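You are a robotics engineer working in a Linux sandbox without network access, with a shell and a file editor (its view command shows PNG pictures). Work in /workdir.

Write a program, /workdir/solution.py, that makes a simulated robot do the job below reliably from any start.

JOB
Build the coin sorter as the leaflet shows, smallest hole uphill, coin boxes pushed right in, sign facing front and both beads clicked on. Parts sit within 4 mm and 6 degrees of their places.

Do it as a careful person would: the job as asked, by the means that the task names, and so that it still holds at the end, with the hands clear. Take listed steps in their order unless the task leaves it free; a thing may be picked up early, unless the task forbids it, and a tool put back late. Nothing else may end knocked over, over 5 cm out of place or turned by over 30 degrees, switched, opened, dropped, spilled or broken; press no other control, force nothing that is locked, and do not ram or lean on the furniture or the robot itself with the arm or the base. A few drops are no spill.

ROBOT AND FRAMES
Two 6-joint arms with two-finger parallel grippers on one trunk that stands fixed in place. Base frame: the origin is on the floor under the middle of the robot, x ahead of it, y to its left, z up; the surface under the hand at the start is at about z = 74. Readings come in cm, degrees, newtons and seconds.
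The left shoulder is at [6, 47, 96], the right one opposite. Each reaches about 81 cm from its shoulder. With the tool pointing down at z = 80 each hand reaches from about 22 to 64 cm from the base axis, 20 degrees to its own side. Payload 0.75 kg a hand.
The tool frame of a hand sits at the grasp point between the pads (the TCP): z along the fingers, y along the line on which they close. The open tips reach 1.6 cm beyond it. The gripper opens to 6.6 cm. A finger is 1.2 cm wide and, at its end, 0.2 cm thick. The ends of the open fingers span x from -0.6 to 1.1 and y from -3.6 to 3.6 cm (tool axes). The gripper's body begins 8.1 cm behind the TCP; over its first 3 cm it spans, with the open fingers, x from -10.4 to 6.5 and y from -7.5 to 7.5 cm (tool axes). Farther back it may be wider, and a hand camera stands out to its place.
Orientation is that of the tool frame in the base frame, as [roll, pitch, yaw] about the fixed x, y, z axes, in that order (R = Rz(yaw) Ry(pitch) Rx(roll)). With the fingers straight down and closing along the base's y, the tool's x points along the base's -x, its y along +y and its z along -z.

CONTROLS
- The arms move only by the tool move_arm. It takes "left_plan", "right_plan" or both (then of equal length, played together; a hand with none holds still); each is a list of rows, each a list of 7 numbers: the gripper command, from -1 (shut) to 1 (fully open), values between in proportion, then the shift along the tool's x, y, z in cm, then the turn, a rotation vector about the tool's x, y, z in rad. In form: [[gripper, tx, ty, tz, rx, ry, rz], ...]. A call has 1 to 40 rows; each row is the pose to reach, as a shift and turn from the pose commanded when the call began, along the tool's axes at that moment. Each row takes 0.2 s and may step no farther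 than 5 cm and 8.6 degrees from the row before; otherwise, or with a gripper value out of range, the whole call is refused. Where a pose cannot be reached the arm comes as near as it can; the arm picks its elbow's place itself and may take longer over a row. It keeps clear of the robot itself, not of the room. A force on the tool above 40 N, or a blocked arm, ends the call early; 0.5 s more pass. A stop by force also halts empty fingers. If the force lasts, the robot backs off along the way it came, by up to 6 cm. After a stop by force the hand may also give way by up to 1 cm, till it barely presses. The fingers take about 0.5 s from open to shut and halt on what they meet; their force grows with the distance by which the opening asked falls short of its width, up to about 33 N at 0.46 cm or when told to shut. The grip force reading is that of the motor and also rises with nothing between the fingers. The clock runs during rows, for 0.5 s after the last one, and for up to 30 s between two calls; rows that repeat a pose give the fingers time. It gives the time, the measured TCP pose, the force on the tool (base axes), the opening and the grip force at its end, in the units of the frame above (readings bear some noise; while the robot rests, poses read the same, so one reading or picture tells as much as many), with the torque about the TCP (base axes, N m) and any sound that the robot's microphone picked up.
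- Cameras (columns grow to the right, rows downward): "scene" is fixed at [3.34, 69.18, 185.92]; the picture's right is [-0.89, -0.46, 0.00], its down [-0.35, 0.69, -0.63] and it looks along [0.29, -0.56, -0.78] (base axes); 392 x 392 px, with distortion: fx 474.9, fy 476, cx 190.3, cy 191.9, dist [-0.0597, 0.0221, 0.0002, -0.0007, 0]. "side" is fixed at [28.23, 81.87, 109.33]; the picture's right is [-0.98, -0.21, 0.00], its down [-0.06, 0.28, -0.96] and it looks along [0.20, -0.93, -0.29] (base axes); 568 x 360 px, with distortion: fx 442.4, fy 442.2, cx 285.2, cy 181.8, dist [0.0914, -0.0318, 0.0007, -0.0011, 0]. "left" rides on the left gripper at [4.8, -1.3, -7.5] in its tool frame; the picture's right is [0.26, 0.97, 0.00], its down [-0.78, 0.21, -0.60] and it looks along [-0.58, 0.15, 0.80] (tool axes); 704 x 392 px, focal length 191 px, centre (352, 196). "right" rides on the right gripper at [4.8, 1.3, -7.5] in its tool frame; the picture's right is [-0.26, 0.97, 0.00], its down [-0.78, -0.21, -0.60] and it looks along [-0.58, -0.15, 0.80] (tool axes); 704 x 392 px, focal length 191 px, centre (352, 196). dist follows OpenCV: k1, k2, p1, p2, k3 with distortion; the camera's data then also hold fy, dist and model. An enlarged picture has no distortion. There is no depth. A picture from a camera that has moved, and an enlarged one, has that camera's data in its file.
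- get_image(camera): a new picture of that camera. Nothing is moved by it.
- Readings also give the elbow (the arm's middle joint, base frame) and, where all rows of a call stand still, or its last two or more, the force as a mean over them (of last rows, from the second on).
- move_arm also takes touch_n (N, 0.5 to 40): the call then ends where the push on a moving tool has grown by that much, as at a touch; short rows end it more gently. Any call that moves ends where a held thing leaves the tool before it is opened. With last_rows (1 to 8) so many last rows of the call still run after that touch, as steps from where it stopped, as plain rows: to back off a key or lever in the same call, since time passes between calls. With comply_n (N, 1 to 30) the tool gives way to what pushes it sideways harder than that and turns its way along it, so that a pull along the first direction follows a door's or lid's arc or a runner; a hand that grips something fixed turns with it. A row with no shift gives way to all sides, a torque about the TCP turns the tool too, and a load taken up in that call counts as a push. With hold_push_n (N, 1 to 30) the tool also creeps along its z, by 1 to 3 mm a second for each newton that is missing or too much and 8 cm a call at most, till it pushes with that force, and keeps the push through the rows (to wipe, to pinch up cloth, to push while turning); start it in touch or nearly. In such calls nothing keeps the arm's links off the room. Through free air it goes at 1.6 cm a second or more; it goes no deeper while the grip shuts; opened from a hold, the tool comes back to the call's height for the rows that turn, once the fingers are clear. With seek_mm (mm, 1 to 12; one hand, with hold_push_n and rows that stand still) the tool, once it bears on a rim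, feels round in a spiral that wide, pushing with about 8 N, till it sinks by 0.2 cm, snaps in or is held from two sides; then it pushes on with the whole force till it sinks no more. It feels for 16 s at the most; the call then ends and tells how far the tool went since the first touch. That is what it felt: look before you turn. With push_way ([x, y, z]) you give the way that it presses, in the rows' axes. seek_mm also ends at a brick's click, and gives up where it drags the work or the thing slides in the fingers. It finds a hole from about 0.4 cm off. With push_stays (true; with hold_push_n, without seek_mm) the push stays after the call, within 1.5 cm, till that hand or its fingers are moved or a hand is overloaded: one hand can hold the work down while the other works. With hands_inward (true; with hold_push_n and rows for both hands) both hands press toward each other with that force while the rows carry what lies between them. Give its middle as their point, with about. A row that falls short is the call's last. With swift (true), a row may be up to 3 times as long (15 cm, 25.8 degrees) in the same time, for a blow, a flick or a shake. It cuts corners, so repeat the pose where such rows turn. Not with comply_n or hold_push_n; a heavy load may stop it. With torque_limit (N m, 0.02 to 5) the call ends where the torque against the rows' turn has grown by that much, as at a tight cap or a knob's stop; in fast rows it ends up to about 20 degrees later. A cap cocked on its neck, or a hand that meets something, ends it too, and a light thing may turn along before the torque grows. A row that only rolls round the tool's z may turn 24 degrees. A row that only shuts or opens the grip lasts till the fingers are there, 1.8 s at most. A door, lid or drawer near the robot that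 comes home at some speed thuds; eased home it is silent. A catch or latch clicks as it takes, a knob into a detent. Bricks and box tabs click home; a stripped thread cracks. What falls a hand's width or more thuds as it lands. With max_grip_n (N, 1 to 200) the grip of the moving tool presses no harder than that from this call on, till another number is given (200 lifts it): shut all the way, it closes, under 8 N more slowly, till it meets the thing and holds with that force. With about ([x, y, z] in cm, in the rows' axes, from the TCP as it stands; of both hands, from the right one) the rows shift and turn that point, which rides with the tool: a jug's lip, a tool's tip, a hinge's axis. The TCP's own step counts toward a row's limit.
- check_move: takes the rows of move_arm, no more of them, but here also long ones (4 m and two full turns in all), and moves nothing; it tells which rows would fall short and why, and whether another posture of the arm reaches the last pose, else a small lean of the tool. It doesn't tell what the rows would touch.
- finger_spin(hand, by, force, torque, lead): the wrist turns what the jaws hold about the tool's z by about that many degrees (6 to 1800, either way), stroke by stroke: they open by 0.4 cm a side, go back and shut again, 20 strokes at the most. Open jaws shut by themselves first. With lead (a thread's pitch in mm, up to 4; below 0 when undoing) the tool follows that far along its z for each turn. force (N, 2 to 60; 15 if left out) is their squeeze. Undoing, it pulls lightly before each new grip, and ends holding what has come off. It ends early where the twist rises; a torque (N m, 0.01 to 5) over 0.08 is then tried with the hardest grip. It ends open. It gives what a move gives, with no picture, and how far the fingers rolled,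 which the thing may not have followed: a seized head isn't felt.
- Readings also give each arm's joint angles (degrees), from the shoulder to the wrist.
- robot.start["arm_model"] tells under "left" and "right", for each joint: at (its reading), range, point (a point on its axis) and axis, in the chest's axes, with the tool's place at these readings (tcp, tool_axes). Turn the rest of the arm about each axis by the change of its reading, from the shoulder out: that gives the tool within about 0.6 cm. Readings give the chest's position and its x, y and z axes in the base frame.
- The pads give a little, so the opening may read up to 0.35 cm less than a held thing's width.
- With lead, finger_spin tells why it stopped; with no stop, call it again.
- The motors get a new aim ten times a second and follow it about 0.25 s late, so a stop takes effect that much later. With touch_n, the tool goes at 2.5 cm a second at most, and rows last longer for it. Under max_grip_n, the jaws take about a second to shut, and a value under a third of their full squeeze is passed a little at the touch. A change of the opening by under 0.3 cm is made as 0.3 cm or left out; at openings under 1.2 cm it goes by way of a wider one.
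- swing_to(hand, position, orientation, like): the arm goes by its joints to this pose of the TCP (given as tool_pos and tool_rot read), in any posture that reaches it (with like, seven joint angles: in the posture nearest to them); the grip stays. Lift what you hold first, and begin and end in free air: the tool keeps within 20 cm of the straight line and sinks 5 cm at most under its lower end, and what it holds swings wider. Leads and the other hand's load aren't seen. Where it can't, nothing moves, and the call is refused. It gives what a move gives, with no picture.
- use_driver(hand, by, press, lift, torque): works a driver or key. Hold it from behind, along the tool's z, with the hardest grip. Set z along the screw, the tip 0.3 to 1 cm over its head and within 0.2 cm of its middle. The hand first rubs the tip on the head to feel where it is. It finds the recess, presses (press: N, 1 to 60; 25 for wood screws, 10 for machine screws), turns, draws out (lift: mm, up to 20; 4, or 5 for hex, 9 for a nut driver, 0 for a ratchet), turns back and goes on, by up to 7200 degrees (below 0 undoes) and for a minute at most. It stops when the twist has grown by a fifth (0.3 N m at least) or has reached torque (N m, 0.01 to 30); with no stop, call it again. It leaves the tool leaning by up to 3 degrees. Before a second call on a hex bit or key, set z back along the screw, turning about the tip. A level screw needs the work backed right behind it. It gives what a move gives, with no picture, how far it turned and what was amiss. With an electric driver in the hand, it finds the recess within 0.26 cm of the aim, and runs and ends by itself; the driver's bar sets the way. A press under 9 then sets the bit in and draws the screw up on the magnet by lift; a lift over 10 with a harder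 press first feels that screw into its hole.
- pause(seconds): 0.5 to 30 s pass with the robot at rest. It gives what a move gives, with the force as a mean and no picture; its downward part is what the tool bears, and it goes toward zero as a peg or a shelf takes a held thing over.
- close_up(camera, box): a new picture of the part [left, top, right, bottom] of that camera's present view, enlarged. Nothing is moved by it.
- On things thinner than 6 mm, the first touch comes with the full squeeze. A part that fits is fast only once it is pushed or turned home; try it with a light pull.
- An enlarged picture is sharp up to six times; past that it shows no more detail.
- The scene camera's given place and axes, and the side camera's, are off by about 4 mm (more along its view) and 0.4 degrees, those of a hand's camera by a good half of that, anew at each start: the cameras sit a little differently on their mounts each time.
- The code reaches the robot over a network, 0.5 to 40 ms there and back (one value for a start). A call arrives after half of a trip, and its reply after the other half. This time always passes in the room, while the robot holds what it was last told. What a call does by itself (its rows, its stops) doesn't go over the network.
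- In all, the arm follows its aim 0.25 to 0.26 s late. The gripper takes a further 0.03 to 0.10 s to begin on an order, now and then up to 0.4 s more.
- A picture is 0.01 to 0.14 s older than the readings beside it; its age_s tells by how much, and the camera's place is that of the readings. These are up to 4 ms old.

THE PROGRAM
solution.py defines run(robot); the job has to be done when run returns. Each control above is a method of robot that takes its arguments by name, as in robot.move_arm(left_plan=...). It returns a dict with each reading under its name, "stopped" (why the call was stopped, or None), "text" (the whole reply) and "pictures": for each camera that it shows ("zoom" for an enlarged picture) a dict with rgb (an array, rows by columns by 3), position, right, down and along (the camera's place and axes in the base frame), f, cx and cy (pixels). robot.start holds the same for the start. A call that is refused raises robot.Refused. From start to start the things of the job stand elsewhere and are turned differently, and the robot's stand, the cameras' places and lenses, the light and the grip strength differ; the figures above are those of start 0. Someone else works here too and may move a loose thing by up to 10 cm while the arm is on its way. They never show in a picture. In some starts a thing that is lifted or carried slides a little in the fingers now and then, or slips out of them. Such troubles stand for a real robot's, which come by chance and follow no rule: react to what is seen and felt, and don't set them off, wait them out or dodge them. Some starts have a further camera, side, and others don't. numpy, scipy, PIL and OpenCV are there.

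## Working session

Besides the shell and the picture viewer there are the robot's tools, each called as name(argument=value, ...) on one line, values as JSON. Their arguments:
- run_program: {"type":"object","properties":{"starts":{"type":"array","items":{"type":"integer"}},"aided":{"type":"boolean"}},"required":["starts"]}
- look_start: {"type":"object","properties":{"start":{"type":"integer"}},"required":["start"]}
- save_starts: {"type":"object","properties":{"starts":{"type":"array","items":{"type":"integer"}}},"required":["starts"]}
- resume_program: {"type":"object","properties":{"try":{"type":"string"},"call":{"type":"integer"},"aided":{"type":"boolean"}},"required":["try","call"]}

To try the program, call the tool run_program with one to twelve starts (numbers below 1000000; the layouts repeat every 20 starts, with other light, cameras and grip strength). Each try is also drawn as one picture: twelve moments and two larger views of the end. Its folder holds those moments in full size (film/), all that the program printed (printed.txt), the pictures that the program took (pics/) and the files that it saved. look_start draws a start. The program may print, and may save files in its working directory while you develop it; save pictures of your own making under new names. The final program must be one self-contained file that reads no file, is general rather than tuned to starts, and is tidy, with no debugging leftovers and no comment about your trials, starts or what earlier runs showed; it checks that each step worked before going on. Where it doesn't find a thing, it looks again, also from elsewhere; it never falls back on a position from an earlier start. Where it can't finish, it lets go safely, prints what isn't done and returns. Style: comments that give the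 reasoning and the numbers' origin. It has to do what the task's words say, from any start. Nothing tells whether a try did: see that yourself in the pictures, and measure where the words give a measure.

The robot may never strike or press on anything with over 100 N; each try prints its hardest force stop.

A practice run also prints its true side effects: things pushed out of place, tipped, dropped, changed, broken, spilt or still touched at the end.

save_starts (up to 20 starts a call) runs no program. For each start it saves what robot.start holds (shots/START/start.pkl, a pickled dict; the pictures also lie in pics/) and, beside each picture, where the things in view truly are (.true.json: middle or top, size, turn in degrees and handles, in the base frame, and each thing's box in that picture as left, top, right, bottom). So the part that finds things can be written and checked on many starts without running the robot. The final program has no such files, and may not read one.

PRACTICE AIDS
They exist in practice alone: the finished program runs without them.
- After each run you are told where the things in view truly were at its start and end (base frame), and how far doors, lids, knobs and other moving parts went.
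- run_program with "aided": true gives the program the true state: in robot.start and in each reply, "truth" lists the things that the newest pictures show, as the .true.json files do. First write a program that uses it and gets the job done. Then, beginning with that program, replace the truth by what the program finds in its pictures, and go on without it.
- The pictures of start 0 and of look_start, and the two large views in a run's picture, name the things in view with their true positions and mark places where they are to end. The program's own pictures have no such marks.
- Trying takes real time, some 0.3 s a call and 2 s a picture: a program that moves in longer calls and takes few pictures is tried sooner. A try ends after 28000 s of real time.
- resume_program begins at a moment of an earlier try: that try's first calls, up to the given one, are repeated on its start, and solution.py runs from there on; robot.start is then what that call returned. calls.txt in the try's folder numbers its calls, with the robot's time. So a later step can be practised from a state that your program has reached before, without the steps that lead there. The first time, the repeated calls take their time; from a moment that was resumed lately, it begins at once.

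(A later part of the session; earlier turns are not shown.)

```bash
cd /workdir && ls && ls src dev exp && wc -l src/*
```

```text
dev
exp
pics
runs
shots
solution.py
src
start0
tr.py
tr2.py
dev:
build.py
feas.py
left.json
left_cams.pkl
lib.py
lib0.py
m_base.py
m_left.py
m_right.py
mont.py
ov.py
plot.py
rect.py
right.json
right_cams.pkl
right_cams2.pkl
t1.py
t2.py
t3.py
t4.py
t5.py
view0.py

exp:
e1.py
e2.py
e3.py
e4.py
hooks.py
raw.py

src:
10_geom.py
20_shapes.py
30_vision.py
40_chain.py
45_arm.py
48_kit.py
50_scene.py
60_steps.py
  182 src/10_geom.py
  150 src/20_shapes.py
  377 src/30_vision.py
   62 src/40_chain.py
  214 src/45_arm.py
   78 src/48_kit.py
  185 src/50_scene.py
   86 src/60_steps.py
 1334 total
```

```bash
cd /workdir && cat src/00* 2>/dev/null; cat src/10_geom.py src/20_shapes.py
```

```text
import itertools
from dataclasses import dataclass

import cv2
import numpy as np
from scipy.spatial import ConvexHull
from scipy.spatial.transform import Rotation

# --------------------------------------------------------------------------------------
# Poses. All lengths are cm; a pose is a 4 x 4 matrix; a twist is (shift, rotation vector).
# --------------------------------------------------------------------------------------

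DEG = np.pi / 180
inv = np.linalg.inv
norm = np.linalg.norm


def pose(p=(0, 0, 0), R=None):
    T = np.eye(4)
    T[:3, 3] = p
    if R is not None:
        T[:3, :3] = R
    return T


def shift(x=0.0, y=0.0, z=0.0):
    return pose((x, y, z))


def turn(axis, degrees):
    return from_twist(np.r_[0, 0, 0, np.eye(3)["xyz".index(axis)] * degrees * DEG])


def from_twist(t):
    return pose(t[:3], cv2.Rodrigues(np.array(t[3:], float))[0])


def to_twist(T):
    return np.r_[T[:3, 3], Rotation.from_matrix(T[:3, :3]).as_rotvec()]


def apply(T, points):
    return np.asarray(points, float) @ T[:3, :3].T + T[:3, 3]


def difference(A, B):
    """The shift and turn, both along the outer axes, that take pose B to pose A."""
    return np.r_[A[:3, 3] - B[:3, 3], Rotation.from_matrix(A[:3, :3] @ B[:3, :3].T).as_rotvec()]


def nudged(T, t):
    """Pose T shifted and turned about its own origin, along the outer axes."""
    return pose(T[:3, 3] + t[:3], from_twist(t)[:3, :3] @ T[:3, :3])


def yaw_of(T):
    return np.arctan2(T[1, 0], T[0, 0]) / DEG


# --------------------------------------------------------------------------------------
# Shapes: flat-faced solids whose edges are looked for in the pictures.
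# --------------------------------------------------------------------------------------


class Shape:
    """A solid made of prisms and turned bodies. Each face has a material; each edge knows its two faces."""

    def __init__(self):
        self.points, self.faces, self.edge_list, self.bounds = [], [], [], []

    def _add_points(self, points):
        first = len(self.points)
        self.points.extend(points)
        return list(range(first, len(self.points)))

    def _add_bounds(self, index):
        points = np.array(self.points)[index]
        self.bounds.append((points.min(0), points.max(0)))

    def _add_face(self, loops, material):
        self.faces.append((loops, material))
        return len(self.faces) - 1

    def prism(self, outline, axis, low, high, cap, side, holes=(), inner="dark", seen=True):
        """An outline pulled along an axis; its coordinates are (y, z), (z, x) or (x, y) for axis x, y or z."""
        k = "xyz".index(axis)
        rings = []
        for n, loop in enumerate([outline, *holes]):
            loop = np.array(loop, float)
            area = np.sum(loop[:, 0] * np.roll(loop[:, 1], -1) - loop[:, 1] * np.roll(loop[:, 0], -1))
            if (area > 0) != (n == 0):
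                loop = loop[::-1]
            ends = [self._add_points(np.roll(np.c_[np.full(len(loop), w), loop], k, axis=1)) for w in (low, high)]
            rings.append((loop, *ends))
        return self._join(rings, cap, side, inner, seen)

    def loft(self, lower, upper, material):
        """The solid between two level outlines of (x, y, z) points, anticlockwise. Only its outline is looked for."""
        rings = [(np.array(lower)[:, :2], self._add_points(lower), self._add_points(upper))]
        self._join(rings, material, material, None, True)
        self.edge_list = [(*edge[:4], False) for edge in self.edge_list]
        return self

    def _join(self, rings, cap, side, inner, seen):
        self._add_bounds(rings[0][1] + rings[0][2])
        bottom = self._add_face([ring[1][::-1] for ring in rings], cap)
        top = self._add_face([ring[2] for ring in rings], cap)
        for n, (loop, lo, hi) in enumerate(rings):
            m = len(loop)
            walls = [self._add_face([[lo[i], lo[(i + 1) % m], hi[(i + 1) % m], hi[i]]], inner if n else side)
                     for i in range(m)]
            if not seen:
                continue
            for i in range(m):
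                j = (i + 1) % m
                self.edge_list.append((hi[i], hi[j], top, walls[i], True))
                self.edge_list.append((lo[j], lo[i], bottom, walls[i], True))
                a, b = loop[i] - loop[i - 1], loop[j] - loop[i]
                if n == 0:
                    self.edge_list.append((lo[i], hi[i], walls[i - 1], walls[i], a @ b < 0.7 * norm(a) * norm(b)))
        return self

    def block(self, x, y, z, cap, side=None, **more):
        return self.prism(rectangle(x, y), "z", z[0], z[1], cap, side or cap, **more)

    def turned(self, profile, material, sides=20):
        """A body of revolution about z from (radius, height) pairs, bottom first. Only its outline is looked for."""
        rings = [self._add_points(np.c_[circle(0, 0, r, sides), np.full(sides, z)]) for r, z in profile]
        bands = [[self._add_face([rings[0][::-1]], material)] * sides]
        for lo, hi in zip(rings, rings[1:]):
            self._add_bounds(lo + hi)
            bands.append([self._add_face([[lo[i], lo[(i + 1) % sides], hi[(i + 1) % sides], hi[i]]], material)
                          for i in range(sides)])
        bands.append([self._add_face([rings[-1]], material)] * sides)
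        for n, ring in enumerate(rings):
            for i in range(sides):
                self.edge_list.append((ring[(i + 1) % sides], ring[i], bands[n][i], bands[n + 1][i], False))
                if n + 1 < len(rings):
                    self.edge_list.append((ring[i], rings[n + 1][i], bands[n + 1][i - 1], bands[n + 1][i], False))
        return self

    def hull(self, points, material):
        """The convex hull of points. It hides what lies behind it; its edges are not looked for."""
        index, hull = self._add_points(points), ConvexHull(points)
        self._add_bounds(index)
        for corners, plane in zip(hull.simplices, hull.equations):
            a, b, c = hull.points[corners]
            outward = np.cross(b - a, c - a) @ plane[:3] > 0
            self._add_face([[index[i] for i in (corners if outward else corners[::-1])]], material)
        return self

    def done(self):
        self.points = np.array(self.points)
        edges = np.array(self.edge_list, int).reshape(-1, 5)
        self.edge_ends, self.edge_faces, self.edge_sharp = edges[:, :2], edges[:, 2:4], edges[:, 4] > 0
        normals = []
        for loops, _ in self.faces:
            p = self.points[loops[0]]
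            n = np.cross(p, np.roll(p, -1, axis=0)).sum(0)
            normals.append(n / max(norm(n), 1e-9))
        self.normals = np.array(normals)
        self.anchors = np.array([self.points[loops[0][0]] for loops, _ in self.faces])
        self.bounds = np.array(self.bounds)
        self.middle = (self.points.min(0) + self.points.max(0)) / 2
        # The skin stands for the solid when it is moved among others: points along its edges, about 0.8 cm apart.
        skin = np.concatenate([np.linspace(a, b, int(norm(a - b) / 0.8) + 2) for loops, _ in self.faces
                               for a, b in zip(self.points[loops[0]], np.roll(self.points[loops[0]], 1, 0))])
        self.skin = skin[np.unique(np.rint(skin / 0.5), axis=0, return_index=True)[1]]
        return self


def rectangle(u, v):
    return [(u[0], v[0]), (u[1], v[0]), (u[1], v[1]), (u[0], v[1])]


def circle(u, v, radius, sides=20):
    a = np.arange(sides) * 2 * np.pi / sides
    return np.c_[u + radius * np.cos(a), v + radius * np.sin(a)]


def around(middle, size):
    return middle - size / 2, middle + size / 2
# --------------------------------------------------------------------------------------
# The kit, as the leaflet names it. Its sizes are measured from enlarged pictures of the parts.
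# On the board, x points to the back, y to the left (uphill), and z starts at its top face.
# --------------------------------------------------------------------------------------

TABLE = 74.0                  # height of the table, from the robot's description
CARD = 0.6                    # wall, ribs and rails are cut from card this thick
SLOT = 0.68                   # width of the slots and notches that take it
TAB = 1.27                    # length of the tabs
PITCH = 5.2                   # from rib to rib
TILT = 10.0                   # slope of the ramp in degrees
SLOPE = np.tan(TILT * DEG)
NOTCH = 1.8                   # depth of the notches in ribs and rails
BOARD = 1.4                   # thickness of the board
WALL_X, RAIL_X, POST_X, POST_Y = 5.05, 2.9, 6.9, 7.5
SEAT_Y, SEAT_Z = 10.6, 5.82   # the block's seat on a rail, from the top of the rail's middle notch
COLLAR, POST_LENGTH, SIGN_HEIGHT, BEAD_HEIGHT = 13.78, 19.5, 4.4, 1.8
FLOOR = 0.4                   # of the trays


def rib_y(k):
    return (2 - k) * PITCH


def rib_top(k):
    return 9.72 + SLOPE * rib_y(k)


def mirrored(half):
    return half + [(-u, v) for u, v in half[::-1]]


def tab_outline(middle, length):
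    a, b = around(middle, length)
    return [(a, 0), (a, 0.5 - TAB), (a + 0.3, -TAB), (b - 0.3, -TAB), (b, 0.5 - TAB), (b, 0)]


def board_shape():
    slots = [rectangle(around(0, 5.1), around(rib_y(k), SLOT)) for k in range(5)]
    slots += [rectangle(around(WALL_X, SLOT), around(y, 3.1)) for y in (-5, 5)]
    shape = Shape().block((-6, 8.2), (-12.5, 12.5), (-BOARD, 0), "wood", holes=slots)
    for y in (-POST_Y, POST_Y):
        shape.block(around(POST_X, 2.2), around(y, 2.2), (0, 3.4), "wood", holes=[circle(POST_X, y, 0.43, 12)])
    return shape.done()


def wall_shape():
    outline = tab_outline(-5, 3) + tab_outline(5, 3) + [(10.7, 0), (10.7, 5.03), (-10.7, 5.03), (-10.7, 0)]
    return Shape().prism(outline, "x", *around(0, CARD), "card", "flute").done()


def rib_shape(k):
    """Rib k from the left. Four have a bed for the ramp between two lugs; the last has a raised stop instead."""
    top, (inner, outer) = rib_top(k), around(RAIL_X, SLOT)
    half = [(4.6, 0), (4.6, top), (outer + 0.2, top), (outer, top - 0.3), (outer, top - NOTCH), (inner, top - NOTCH),
            (inner, top - 0.3), (inner - 0.2, top)]
    half += [(2.1, top), (1.96, top - 0.3), (1.96, top - 1)] if k < 4 else [(2.0, top), (1.6, top + 0.82)]
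    outline = tab_outline(0, 5) + mirrored(half)
    return Shape().prism([(z, x) for x, z in outline], "y", *around(0, CARD), "card", "flute").done()


def ramp_shape():
    holes = [circle(0, 6.25 - 5.27 * k, 0.79 + 0.22 * k) for k in range(4)]
    return Shape().block((-1.9, 1.9), (-11.8, 11.8), (0, 0.9), "white", "flute", holes=holes).done()


def rail_shape():
    """The origin is at the top of the middle notch."""
    def lower(y, lift=0.0):
        return y, SLOPE * y - NOTCH + lift

    outline = [lower(-11.8, 6.02), lower(6.2, 6.02), (7.4, 6.52), (8.23, 6.52), (8.33, SEAT_Z), (12.86, SEAT_Z),
               (12.97, 6.52), (13.5, 6.52), lower(13.5)]
    for y in map(rib_y, range(5)):
        outline += [lower(y + 0.66), lower(y + 0.36, 0.47), (y + 0.36, SLOPE * y), (y - 0.36, SLOPE * y),
                    lower(y - 0.36, 0.47), lower(y - 0.66)]
    return Shape().prism(outline + [lower(-11.8)], "x", *around(0, CARD), "teal", "flute").done()


def block_shape():
    slot = rectangle((-1.58, 1.58), (-0.18, 0.18))
    shape = Shape().block((-3.2, 3.2), (-2.2, 2.2), (0.6, 2.4), "orange", "flute", holes=[slot])
    return shape.block((-2.5, 2.5), (-2.2, 2.2), (0, 0.6), "flute").done()


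def box_shape():
    hollow = rectangle((-4.22, 4.22), (-1.87, 1.87))
    shape = Shape().block((-4.5, 4.5), (-2.15, 2.15), (0.15, 3.4), "paint", holes=[hollow], inner="paint")
    shape.block((-4.5, 4.5), (-2.15, 2.15), (0, 0.15), "paint")
    return shape.block((-6.3, -4.5), (-0.9, 0.9), (0.8, 2.6), "wood").done()


def post_shape():
    profile = [(0.25, 0), (0.4, 0.4), (0.4, COLLAR - 1), (0.8, COLLAR - 1), (0.8, COLLAR), (0.4, COLLAR),
               (0.4, 18.3), (0.3, 18.31), (0.3, 19), (0.1, POST_LENGTH)]
    return Shape().turned(profile, "wood", 12).done()


def sign_shape():
    holes = [circle(0, y, 0.49, 12) for y in (-POST_Y, POST_Y)]
    return Shape().block((-0.8, 0.8), (-9.5, 9.5), (0, SIGN_HEIGHT), "wood", holes=holes).done()


def bead_shape():
    return Shape().turned([(0.9, 0), (0.9, 1.5), (0.8, 1.71), (0.6, BEAD_HEIGHT)], "red").done()


def tray_shape(x, holders):
    inside = (x[0] + 0.4, x[1] - 0.4), (-13.6, 13.6)
    shape = Shape().block(x, (-14, 14), (0, 0.7), "tray", holes=[rectangle(*inside)], inner="tray")
    shape.block(*inside, (0, FLOOR), "tray", seen=False)
    for x, y, top in holders:
        shape.block(x, y, (FLOOR, top), "tray")
    return shape.done()


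def left_tray_shape():
    return tray_shape((-16.35, 16.35), [(around(11, 7), around(0, 24), 0.6 + TAB)])


def right_tray_shape():
    return tray_shape((-9, 23.5), [(around(0, 2), around(0, 16), 0.6 + TAB),
                                   (around(13, 9), around(-11.25, CARD), 4.6), (around(13, 9), around(9.55, CARD), 7.7),
                                   (around(20.5, 2.2), around(-5, 2.2), 3.8), (around(20.5, 2.2), around(5, 2.2), 3.8)])


def finger_shape(side):
    """In tool axes, from the finger's inner face. The tapered end is exact; the rest is a little too large."""
    def own(points):
        return (np.array(points) * [1, side, 1])[::side]

    shape = Shape().loft(own([(-2.03, 0.5, -3.6), (1.87, 0.46, -3.6), (1.87, 2.56, -3.6), (-2.03, 2.36, -3.6)]),
                         own([(-0.12, -0.045, 1.6), (0.88, -0.045, 1.6), (0.88, 0.1, 1.6), (-0.12, 0.1, 1.6)]), "finger")
    for outline in ([(1.9, -3.3), (2.6, -4.0), (2.85, -4.9), (2.6, -5.7), (2.1, -6.1)],
                    [(-2.1, -3.4), (1.9, -3.4), (-3, -6), (2.1, -6), (-3, -9), (2.1, -9)]):
        shape.hull(own([(x, y, z) for x, z in outline for y in (0.4, 2.7)]), "finger")
    return shape.done()


def hand_shape(camera_y):
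    """The gripper's body in tool axes: the bar that the fingers run on, the wrist, the camera and the far bracket."""
    shape = Shape().block((-4, 3.5), (-7.5, 7.5), (-11, -8.1), "arm", seen=False)
    shape.block((-3.2, 3.2), (-4, 4), (-23, -11), "arm", seen=False)
    shape.block((3.9, 6.5), around(camera_y, 2.6), (-10.3, -7), "arm", seen=False)
    bracket = [(-10.9, -10.7), (-12, -13.2), (-7.5, -15.2), (-3, -14.5), (-3, -12.6)]
    return shape.hull(np.array([(x, y, z) for x, z in bracket for y in (-2.3, 2.3)]), "arm").done()


def plain_block(x, y, z):
    return Shape().block(x, y, z, "arm", seen=False).done()
```

```bash
cd /workdir && cat src/30_vision.py
```

```text
# --------------------------------------------------------------------------------------
# Seeing: a tree of frames carries shapes and cameras; the free ones are moved until the
# shapes' edges lie on the edges in the pictures.
# --------------------------------------------------------------------------------------


# Brightness and two colour differences of log RGB, scaled so that both kinds of step count alike.
OPPONENT = np.array([[1 / 3, 1 / 3, 1 / 3], [1, -1, 0], [0.577, 0.577, -1.155]], np.float32)
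RANDOM = np.random.default_rng(0)


class Frame:
    """A pose relative to a parent frame, perhaps with a shape."""

    def __init__(self, name, parent=None, local=None, shape=None):
        self.name, self.parent, self.shape = name, parent, shape
        self.local = np.eye(4) if local is None else local.copy()

    def world(self):
        return self.local if self.parent is None else self.parent.world() @ self.local

    def chain(self):
        return [self] + (self.parent.chain() if self.parent else [])

    def put(self, world_pose):
        self.local = world_pose.copy() if self.parent is None else inv(self.parent.world()) @ world_pose

    def attach(self, parent):
        here = self.world()
        self.parent = parent
        self.put(here)


def slack(cm, degrees):
    """Standard deviations of a pose along and about its own axes; each argument is one number or three."""
    return np.r_[np.broadcast_to(cm, 3), np.broadcast_to(degrees, 3) * DEG] + 1e-5


class View:
    """One picture, with the frame of the camera that took it (x right, y down, z ahead)."""

    NEAR = 0.8   # nothing nearer to the lens than this is drawn

    def __init__(self, rgb, f, cx, cy, camera):
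        self.rgb, self.f, self.camera = rgb, f, camera
        self.centre = np.array([cx, cy]) - 0.5   # pixel centres lie at half numbers
        self.height, self.width = rgb.shape[:2]
        self.colour = cv2.GaussianBlur(rgb.astype(np.float32), (0, 0), 0.6)
        self.maps = {}

    def project(self, points):
        return self.centre + self.f * points[..., :2] / np.maximum(points[..., 2:], 1e-3)

    def pixel_of(self, world_points):
        return self.project(apply(inv(self.camera.world()), world_points))

    def rays(self, pixels):
        return np.concatenate([(pixels - self.centre) / self.f, np.ones(pixels.shape[:-1] + (1,))], -1)

    def inside(self, pixels, margin=0):
        return np.all((pixels >= margin) & (pixels <= [self.width - 1 - margin, self.height - 1 - margin]), -1)

    def sample(self, image, pixels):
        flat = pixels.reshape(len(pixels), -1, 2).astype(np.float32)
        values = cv2.remap(image, flat[..., 0], flat[..., 1], cv2.INTER_LINEAR, borderMode=cv2.BORDER_REPLICATE)
        return values.reshape(pixels.shape[:-1] + image.shape[2:])

    def clipped(self, loop):
        if loop[:, 2].min() >= self.NEAR:
            return loop
        out = []
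        for a, b in zip(loop, np.roll(loop, -1, axis=0)):
            if a[2] >= self.NEAR:
                out.append(a)
            if (a[2] >= self.NEAR) != (b[2] >= self.NEAR):
                out.append(a + (b - a) * (self.NEAR - a[2]) / (b[2] - a[2]))
        return np.array(out).reshape(-1, 3)

    def render(self, frames):
        """Notes for each pixel the nearest face (0: none), and for each face its plane, material and owner."""
        self.face_at = np.zeros((self.height, self.width), np.int32)
        nearness = np.zeros((self.height, self.width), np.float32)
        planes, self.face_material, self.face_owner = [np.zeros(3)], ["none"], [None]
        u = ((np.arange(self.width) - self.centre[0]) / self.f).astype(np.float32)
        v = ((np.arange(self.height) - self.centre[1]) / self.f).astype(np.float32)
        to_camera = inv(self.camera.world())
        for frame in frames:
            shape, T = frame.shape, to_camera @ frame.world()
            points, normals = apply(T, shape.points), shape.normals @ T[:3, :3].T
            pixels, in_front = self.project(points), points[:, 2].min() >= self.NEAR
            if points[:, 2].max() < self.NEAR or in_front and (
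                    np.any(pixels.max(0) < 0) or np.any(pixels.min(0) > [self.width, self.height])):
                continue
            offsets = np.sum(normals * apply(T, shape.anchors), 1)
            for k in np.flatnonzero(offsets < -1e-3):
                loops, material = shape.faces[k]
                loops = [pixels[loop] if in_front else self.project(self.clipped(points[loop])) for loop in loops]
                if len(loops[0]) < 3:
                    continue
                x0, y0 = np.maximum(loops[0].min(0), 0).astype(int)
                x1, y1 = np.minimum(loops[0].max(0) + 2, [self.width, self.height]).astype(int)
                if x1 <= x0 or y1 <= y0:
                    continue
                mask = np.zeros((y1 - y0, x1 - x0), np.uint8)
                cv2.fillPoly(mask, [np.rint((p - [x0, y0]) * 16).astype(np.int32) for p in loops if len(p)], 1, 8, 4)
                a, b, c = plane = normals[k] / offsets[k]
                near = np.float32(a) * u[x0:x1] + (np.float32(b) * v[y0:y1, None] + np.float32(c))
                np.minimum(near, 1 / max(points[shape.faces[k][0][0], 2].min(), self.NEAR), out=near)
                wins = (mask > 0) & (near > nearness[y0:y1, x0:x1])
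                nearness[y0:y1, x0:x1][wins] = near[wins]
                self.face_at[y0:y1, x0:x1][wins] = len(planes)
                planes.append(plane)
                self.face_material.append(material)
                self.face_owner.append(frame)
        self.face_plane, self.face_material = np.array(planes), np.array(self.face_material)

    def faces_at(self, pixels):
        x, y = np.rint(pixels).astype(int).T
        return self.face_at[np.clip(y, 0, self.height - 1), np.clip(x, 0, self.width - 1)]

    def edge_points(self, frame, spacing=4.0):
        """Points on the visible edges of a frame's shape, after render()."""
        shape, T = frame.shape, inv(self.camera.world()) @ frame.world()
        facing = np.sum((shape.normals @ T[:3, :3].T) * apply(T, shape.anchors), 1) < 0
        front = facing[shape.edge_faces].sum(1)
        edges = np.flatnonzero((front == 1) | (front == 2) & shape.edge_sharp)
        ends = apply(T, shape.points)[shape.edge_ends[edges]]
        keep = ends[:, :, 2].min(1) > self.NEAR
        edges, ends = edges[keep], ends[keep]
        span = np.diff(self.project(ends), axis=1)[:, 0]
        length = norm(span, axis=1)
        counts = np.minimum(length / spacing + edges * 0.618 % 1, 150).astype(int)   # short edges take turns
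        which = np.repeat(np.arange(len(edges)), counts)
        along = (np.arange(len(which)) - np.repeat(np.cumsum(counts) - counts, counts) + 0.5) / counts[which]
        depth = ends[which, :, 2]
        along = along * depth[:, 0] / (along * depth[:, 0] + (1 - along) * depth[:, 1])
        points = ends[which, 0] + along[:, None] * (ends[which, 1] - ends[which, 0])
        pixels = self.project(points)
        tangent = span[which] / length[which, None]
        normal = tangent @ np.array([[0.0, 1.0], [-1.0, 0.0]])
        keep = self.inside(pixels, 3)
        # A point is dropped where a face on either side of it lies in front of it.
        rays, sides = self.rays(pixels), []
        depth = points[:, 2] - np.where(shape.edge_sharp[edges[which]], 0.12, 0.6)
        for step in (-1.6 * normal, 1.6 * normal, -2.5 * tangent, 2.5 * tangent):
            sides.append(self.faces_at(pixels + step))
            keep &= np.sum(self.face_plane[sides[-1]] * rays, 1) * depth < 1
        unit = self.face_plane / np.maximum(norm(self.face_plane, axis=1, keepdims=True), 1e-9)
        materials = self.face_material[np.stack(sides[:2], 1)]
        alike = materials[:, 0] == materials[:, 1]
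        keep &= ~alike | (np.sum(unit[sides[0]] * unit[sides[1]], 1) < 0.9)
        keep &= np.any(materials != "dark", 1) & np.any(materials != "none", 1)
        return Edges(frame, apply(inv(T), points[keep]), normal[keep], materials[keep],
                     np.where(alike, 0.4, 1.0)[keep], edges[which][keep], along[keep])

    def edge_candidates(self, edges, reach):
        """Looks across each edge point for steps of colour. Gives the offsets (px) and strengths of the best three."""
        pixels = self.pixel_of(apply(edges.frame.world(), edges.points))
        steps = np.arange(-reach - 3, reach + 4.0)
        tangent = edges.normal @ np.array([[0.0, -1.0], [1.0, 0.0]])
        spots = (pixels[:, None, None] + steps[:, None, None] * edges.normal[:, None, None]
                 + np.array([-1.5, 0, 1.5])[:, None] * tangent[:, None, None])
        plain = self.sample(self.colour, spots).mean(2)
        profile = np.log(plain + 25)
        strength = norm((plain[:, 2:] - plain[:, :-2]) @ OPPONENT.T, axis=2)
        before, here, after = strength[:, 1:-3], strength[:, 2:-2], strength[:, 3:-1]
        peak = (here > before) & (here >= after)
        offsets = steps[3:-3] + np.clip(0.5 * (before - after) / np.minimum(before - 2 * here + after, -1e-6), -.5, .5)
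        # Steps of under 0.04 in the logarithm are grain; from 0.25 on a step counts in full.
        contrast = norm((profile[:, 4:-2] - profile[:, 2:-4]) @ OPPONENT.T, axis=2)
        quality = peak * np.clip((contrast - 0.04) / 0.2, 0, 1) ** 0.7
        best = np.argsort(-quality, 1)[:, :4]
        across = np.sum(pixels * edges.normal, 1)[:, None]
        return across + np.take_along_axis(offsets, best, 1), np.take_along_axis(quality, best, 1)

    def edge_maps(self, spread):
        """For eight directions, how clear an edge lies within spread px of each pixel; nearer ones count more."""
        if not self.maps:
            logs = np.log(self.colour + 25)
            logs = cv2.transform(logs, OPPONENT)
            gx, gy = (cv2.Sobel(logs, cv2.CV_32F, *d, scale=0.25) for d in ((1, 0), (0, 1)))
            xx, xy, yy = (cv2.GaussianBlur((a * b).sum(2), (3, 3), 0.6) for a, b in ((gx, gx), (gx, gy), (gy, gy)))
            angle = 0.5 * np.arctan2(2 * xy, xx - yy)
            clear = np.clip((np.sqrt(np.sqrt((xx - yy) ** 2 + 4 * xy ** 2)) - 0.05) / 0.2, 0, 1)
            self.maps[0] = np.array([clear * np.maximum(np.cos(2 * (angle - np.float32(k * np.pi / 8))), 0) ** 4
                                     for k in range(8)])
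        if spread not in self.maps:
            disc = cv2.getStructuringElement(cv2.MORPH_ELLIPSE, (2 * (spread // 2) + 1,) * 2)
            near = np.array([cv2.GaussianBlur(cv2.dilate(m, disc), (0, 0), spread / 2.5) for m in self.maps[0]])
            # In clutter every direction answers; that proves nothing.
            self.maps[spread] = near - 0.7 * near.mean(0)
        return self.maps[spread]


class Edges:
    """Edge points of one frame in one view: place in the frame, direction across, material on both sides."""

    def __init__(self, frame, points, normal, materials, weight, index, along):
        self.frame, self.points, self.normal, self.materials, self.weight = frame, points, normal, materials, weight
        self.index, self.along = index, along


def pose_jacobian(frame, world_points):
    """How world points move when the frame is shifted along and turned about its own axes."""
    T = frame.world()
    R = T[:3, :3]
    J = np.empty((len(world_points), 3, 6))
    J[:, :, :3] = R
    for k in range(3):
        J[:, :, 3 + k] = np.cross(R[:, k], world_points - T[:3, 3])
    return J


class Fit:
    """Fits free frames to pictures.

    sights: (view, frames that are drawn in it, those of them whose edges count).
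    free: {frame: slack}; each is held to its present pose by that much.
    """

    def __init__(self, sights, free):
        self.sights, self.free = sights, list(free)
        self.prior = [frame.local.copy() for frame in self.free]
        self.stiffness = 1 / np.concatenate([free[frame] for frame in self.free]) ** 2
        self.groups, self.covariance, self.support = [], None, {}

    def draw(self):
        self.groups = []
        for view, drawn, counted in self.sights:
            view.render(drawn)
            for frame in counted:
                edges = view.edge_points(frame)
                if len(edges.points):
                    self.groups.append((view, edges))

    def departure(self):
        return np.concatenate([to_twist(inv(T) @ frame.local) for T, frame in zip(self.prior, self.free)])

    def linearised(self, view, edges):
        """Where the edge points lie across their edges (px), and how that changes with the free frames."""
        points = apply(edges.frame.world(), edges.points)
        C = view.camera.world()
        seen = apply(inv(C), points)
        across = np.sum(view.project(seen) * edges.normal, 1)
        slope = np.c_[edges.normal, -np.sum(edges.normal * seen[:, :2], 1) / seen[:, 2]] * view.f / seen[:, 2:]
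        slope = slope @ C[:3, :3].T
        J = np.zeros((len(points), 6 * len(self.free)))
        moves_thing, moves_camera = edges.frame.chain(), view.camera.chain()
        for k, frame in enumerate(self.free):
            sign = (frame in moves_thing) - (frame in moves_camera)
            if sign:
                J[:, 6 * k:6 * k + 6] = sign * np.einsum("ni,nij->nj", slope, pose_jacobian(frame, points))
        return across, J

    def settle(self, reach, widths):
        """Finds edges within reach px, then pulls the frames to them, heeding ever nearer ones only."""
        found = [view.edge_candidates(edges, reach) for view, edges in self.groups]
        for width in widths:
            H, g = np.diag(self.stiffness), -self.stiffness * self.departure()
            self.support = {}
            for (view, edges), (places, quality) in zip(self.groups, found):
                across, J = self.linearised(view, edges)
                gaps = places - across[:, None]
                belief = quality * np.exp(-0.5 * (gaps / width) ** 2)
                share = belief / (belief.sum(1, keepdims=True) + 0.15)
                # Neighbouring points err together, so about four of them count as one measurement.
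                weight = edges.weight / (4 * max(width, 0.7) ** 2)
                H += J.T @ (J * (weight * share.sum(1))[:, None])
                g += J.T @ (weight * np.sum(share * gaps, 1))
                hits = np.max(quality * np.exp(-0.5 * (gaps / 1.2) ** 2), 1)
                self.support[edges.frame] = self.support.get(edges.frame, 0) + np.array(
                    [edges.weight @ hits, edges.weight.sum()])
            self.covariance = inv(H)
            step = self.covariance @ g
            for k, frame in enumerate(self.free):
                frame.local = frame.local @ from_twist(step[6 * k:6 * k + 6])

    def refine(self, reach=6):
        self.draw()
        self.settle(reach, np.geomspace(reach / 2, 1.5, 6))
        self.draw()
        self.settle(3, (1.3, 1.0, 0.8, 0.7, 0.7))
        return self

    def guesses(self, frames, count=2500, keep=3):
        """Samples poses of some free frames within their slack and narrows in on the best few."""
        self.draw()
        columns = np.concatenate([6 * self.free.index(f) + np.arange(6) for f in frames])
        sigma = self.stiffness[columns] ** -0.5
        total = sum(len(edges.points) for _, edges in self.groups)
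        if not total:
            return []
        probes = []
        for view, edges in self.groups:
            pick = RANDOM.random(len(edges.points)) < 350 / total
            if pick.any():
                bins = np.rint(np.arctan2(edges.normal[pick, 1], edges.normal[pick, 0]) * 8 / np.pi).astype(int) % 8
                probes.append((view, edges.frame, edges.points[pick], bins, edges.weight[pick]))

        def poses(frame, moved):
            local = moved.get(frame, frame.local[None])
            return local if frame.parent is None else poses(frame.parent, moved) @ local

        def locals_at(twists):
            moved = {}
            for k, frame in enumerate(frames):
                step = np.tile(np.eye(4), (len(twists), 1, 1))
                step[:, :3, :3] = Rotation.from_rotvec(twists[:, 6 * k + 3:6 * k + 6]).as_matrix()
                step[:, :3, 3] = twists[:, 6 * k:6 * k + 3]
                moved[frame] = frame.local @ step
            return moved

        def pixels_at(twists):
            moved = locals_at(twists)
            for view, frame, points, bins, weight in probes:
                T = (inv(poses(view.camera, moved)) @ poses(frame, moved)).astype(np.float32)
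                seen = points.astype(np.float32) @ T[:, :3, :3].transpose(0, 2, 1) + T[:, None, :3, 3]
                yield view, np.broadcast_to(view.project(seen), (len(twists), len(points), 2)), bins, weight

        def scores(twists, spread):
            value = 0
            for view, pixels, bins, weight in pixels_at(twists):
                x, y = np.clip(pixels + 0.5, 0, [view.width - 1, view.height - 1]).astype(int).transpose(2, 0, 1)
                value = value + (view.edge_maps(spread)[bins, y, x] * view.inside(pixels, 1)) @ weight
            return value / min(total, 350) - 0.002 * np.sum((twists / sigma) ** 2, 1)

        # How far the picture moves with each coordinate: steps are then scaled to move it by a given amount.
        unit = np.concatenate([p for _, p, _, _ in pixels_at(np.r_[[0 * sigma], np.diag(sigma * 0.01)])], 1)
        motion = (unit[1:] - unit[0]).reshape(len(sigma), -1) * 100
        metric = motion @ motion.T / unit.shape[1]

        def best_distinct(twists, value, apart, number):
            chosen = []
            for k in np.argsort(-value)[:600]:
                gaps = (twists[chosen] - twists[k]) / sigma
                if np.all(np.sum(gaps @ metric * gaps, 1) > apart ** 2):
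                    chosen.append(k)
                    if len(chosen) == number:
                        break
            return twists[chosen]

        # The farther the picture may be off, the more blurred are the edges that the first samples are scored on.
        off = np.sqrt(np.trace(metric))
        rounds = (21, 11, 5) if off > 35 else (11, 5, 3) if off > 12 else (5, 3)
        twists = RANDOM.standard_normal((count, len(sigma))) * sigma * 1.2
        twists[0] = 0
        value = scores(twists, rounds[0])
        for spread in (rounds[0], *rounds, rounds[-1]):
            leaders = best_distinct(twists, value, spread, 12)
            root = np.linalg.cholesky(inv(np.eye(len(sigma)) * 2 + metric / (0.45 * spread) ** 2))
            twists = np.repeat(leaders, 60, 0)
            twists += RANDOM.standard_normal(twists.shape) @ root.T * sigma * (np.arange(len(twists)) % 60 > 0)[:, None]
            value = scores(twists, spread)
        leaders = best_distinct(twists, value, 4, keep)
        moved = locals_at(leaders)
        return [{frame: moved[frame][k] for frame in frames} for k in range(len(leaders))]

    def search(self, frames, **how):
        """Refines from each of the best guesses and keeps the result that the pictures bear out best."""
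        start, best = [frame.local.copy() for frame in self.free], None
        for guess in self.guesses(frames, **how):
            for frame, local in zip(self.free, start):
                frame.local = guess.get(frame, local).copy()
            share, total = self.refine().agreement()
            merit = (share - 0.25) * total - self.stiffness @ self.departure() ** 2
            if best is None or merit > best[0]:
                best = merit, [frame.local.copy() for frame in self.free], self.support, self.covariance
        if best:
            _, found, self.support, self.covariance = best
            for frame, local in zip(self.free, found):
                frame.local = local
        return self

    def agreement(self, frames=None):
        """The share (0..1) of the expected edges that the pictures show, and how many points were expected."""
        hits, total = sum((self.support[f] for f in self.support if frames is None or f in frames), np.zeros(2))
        return hits / max(total, 1), total
```

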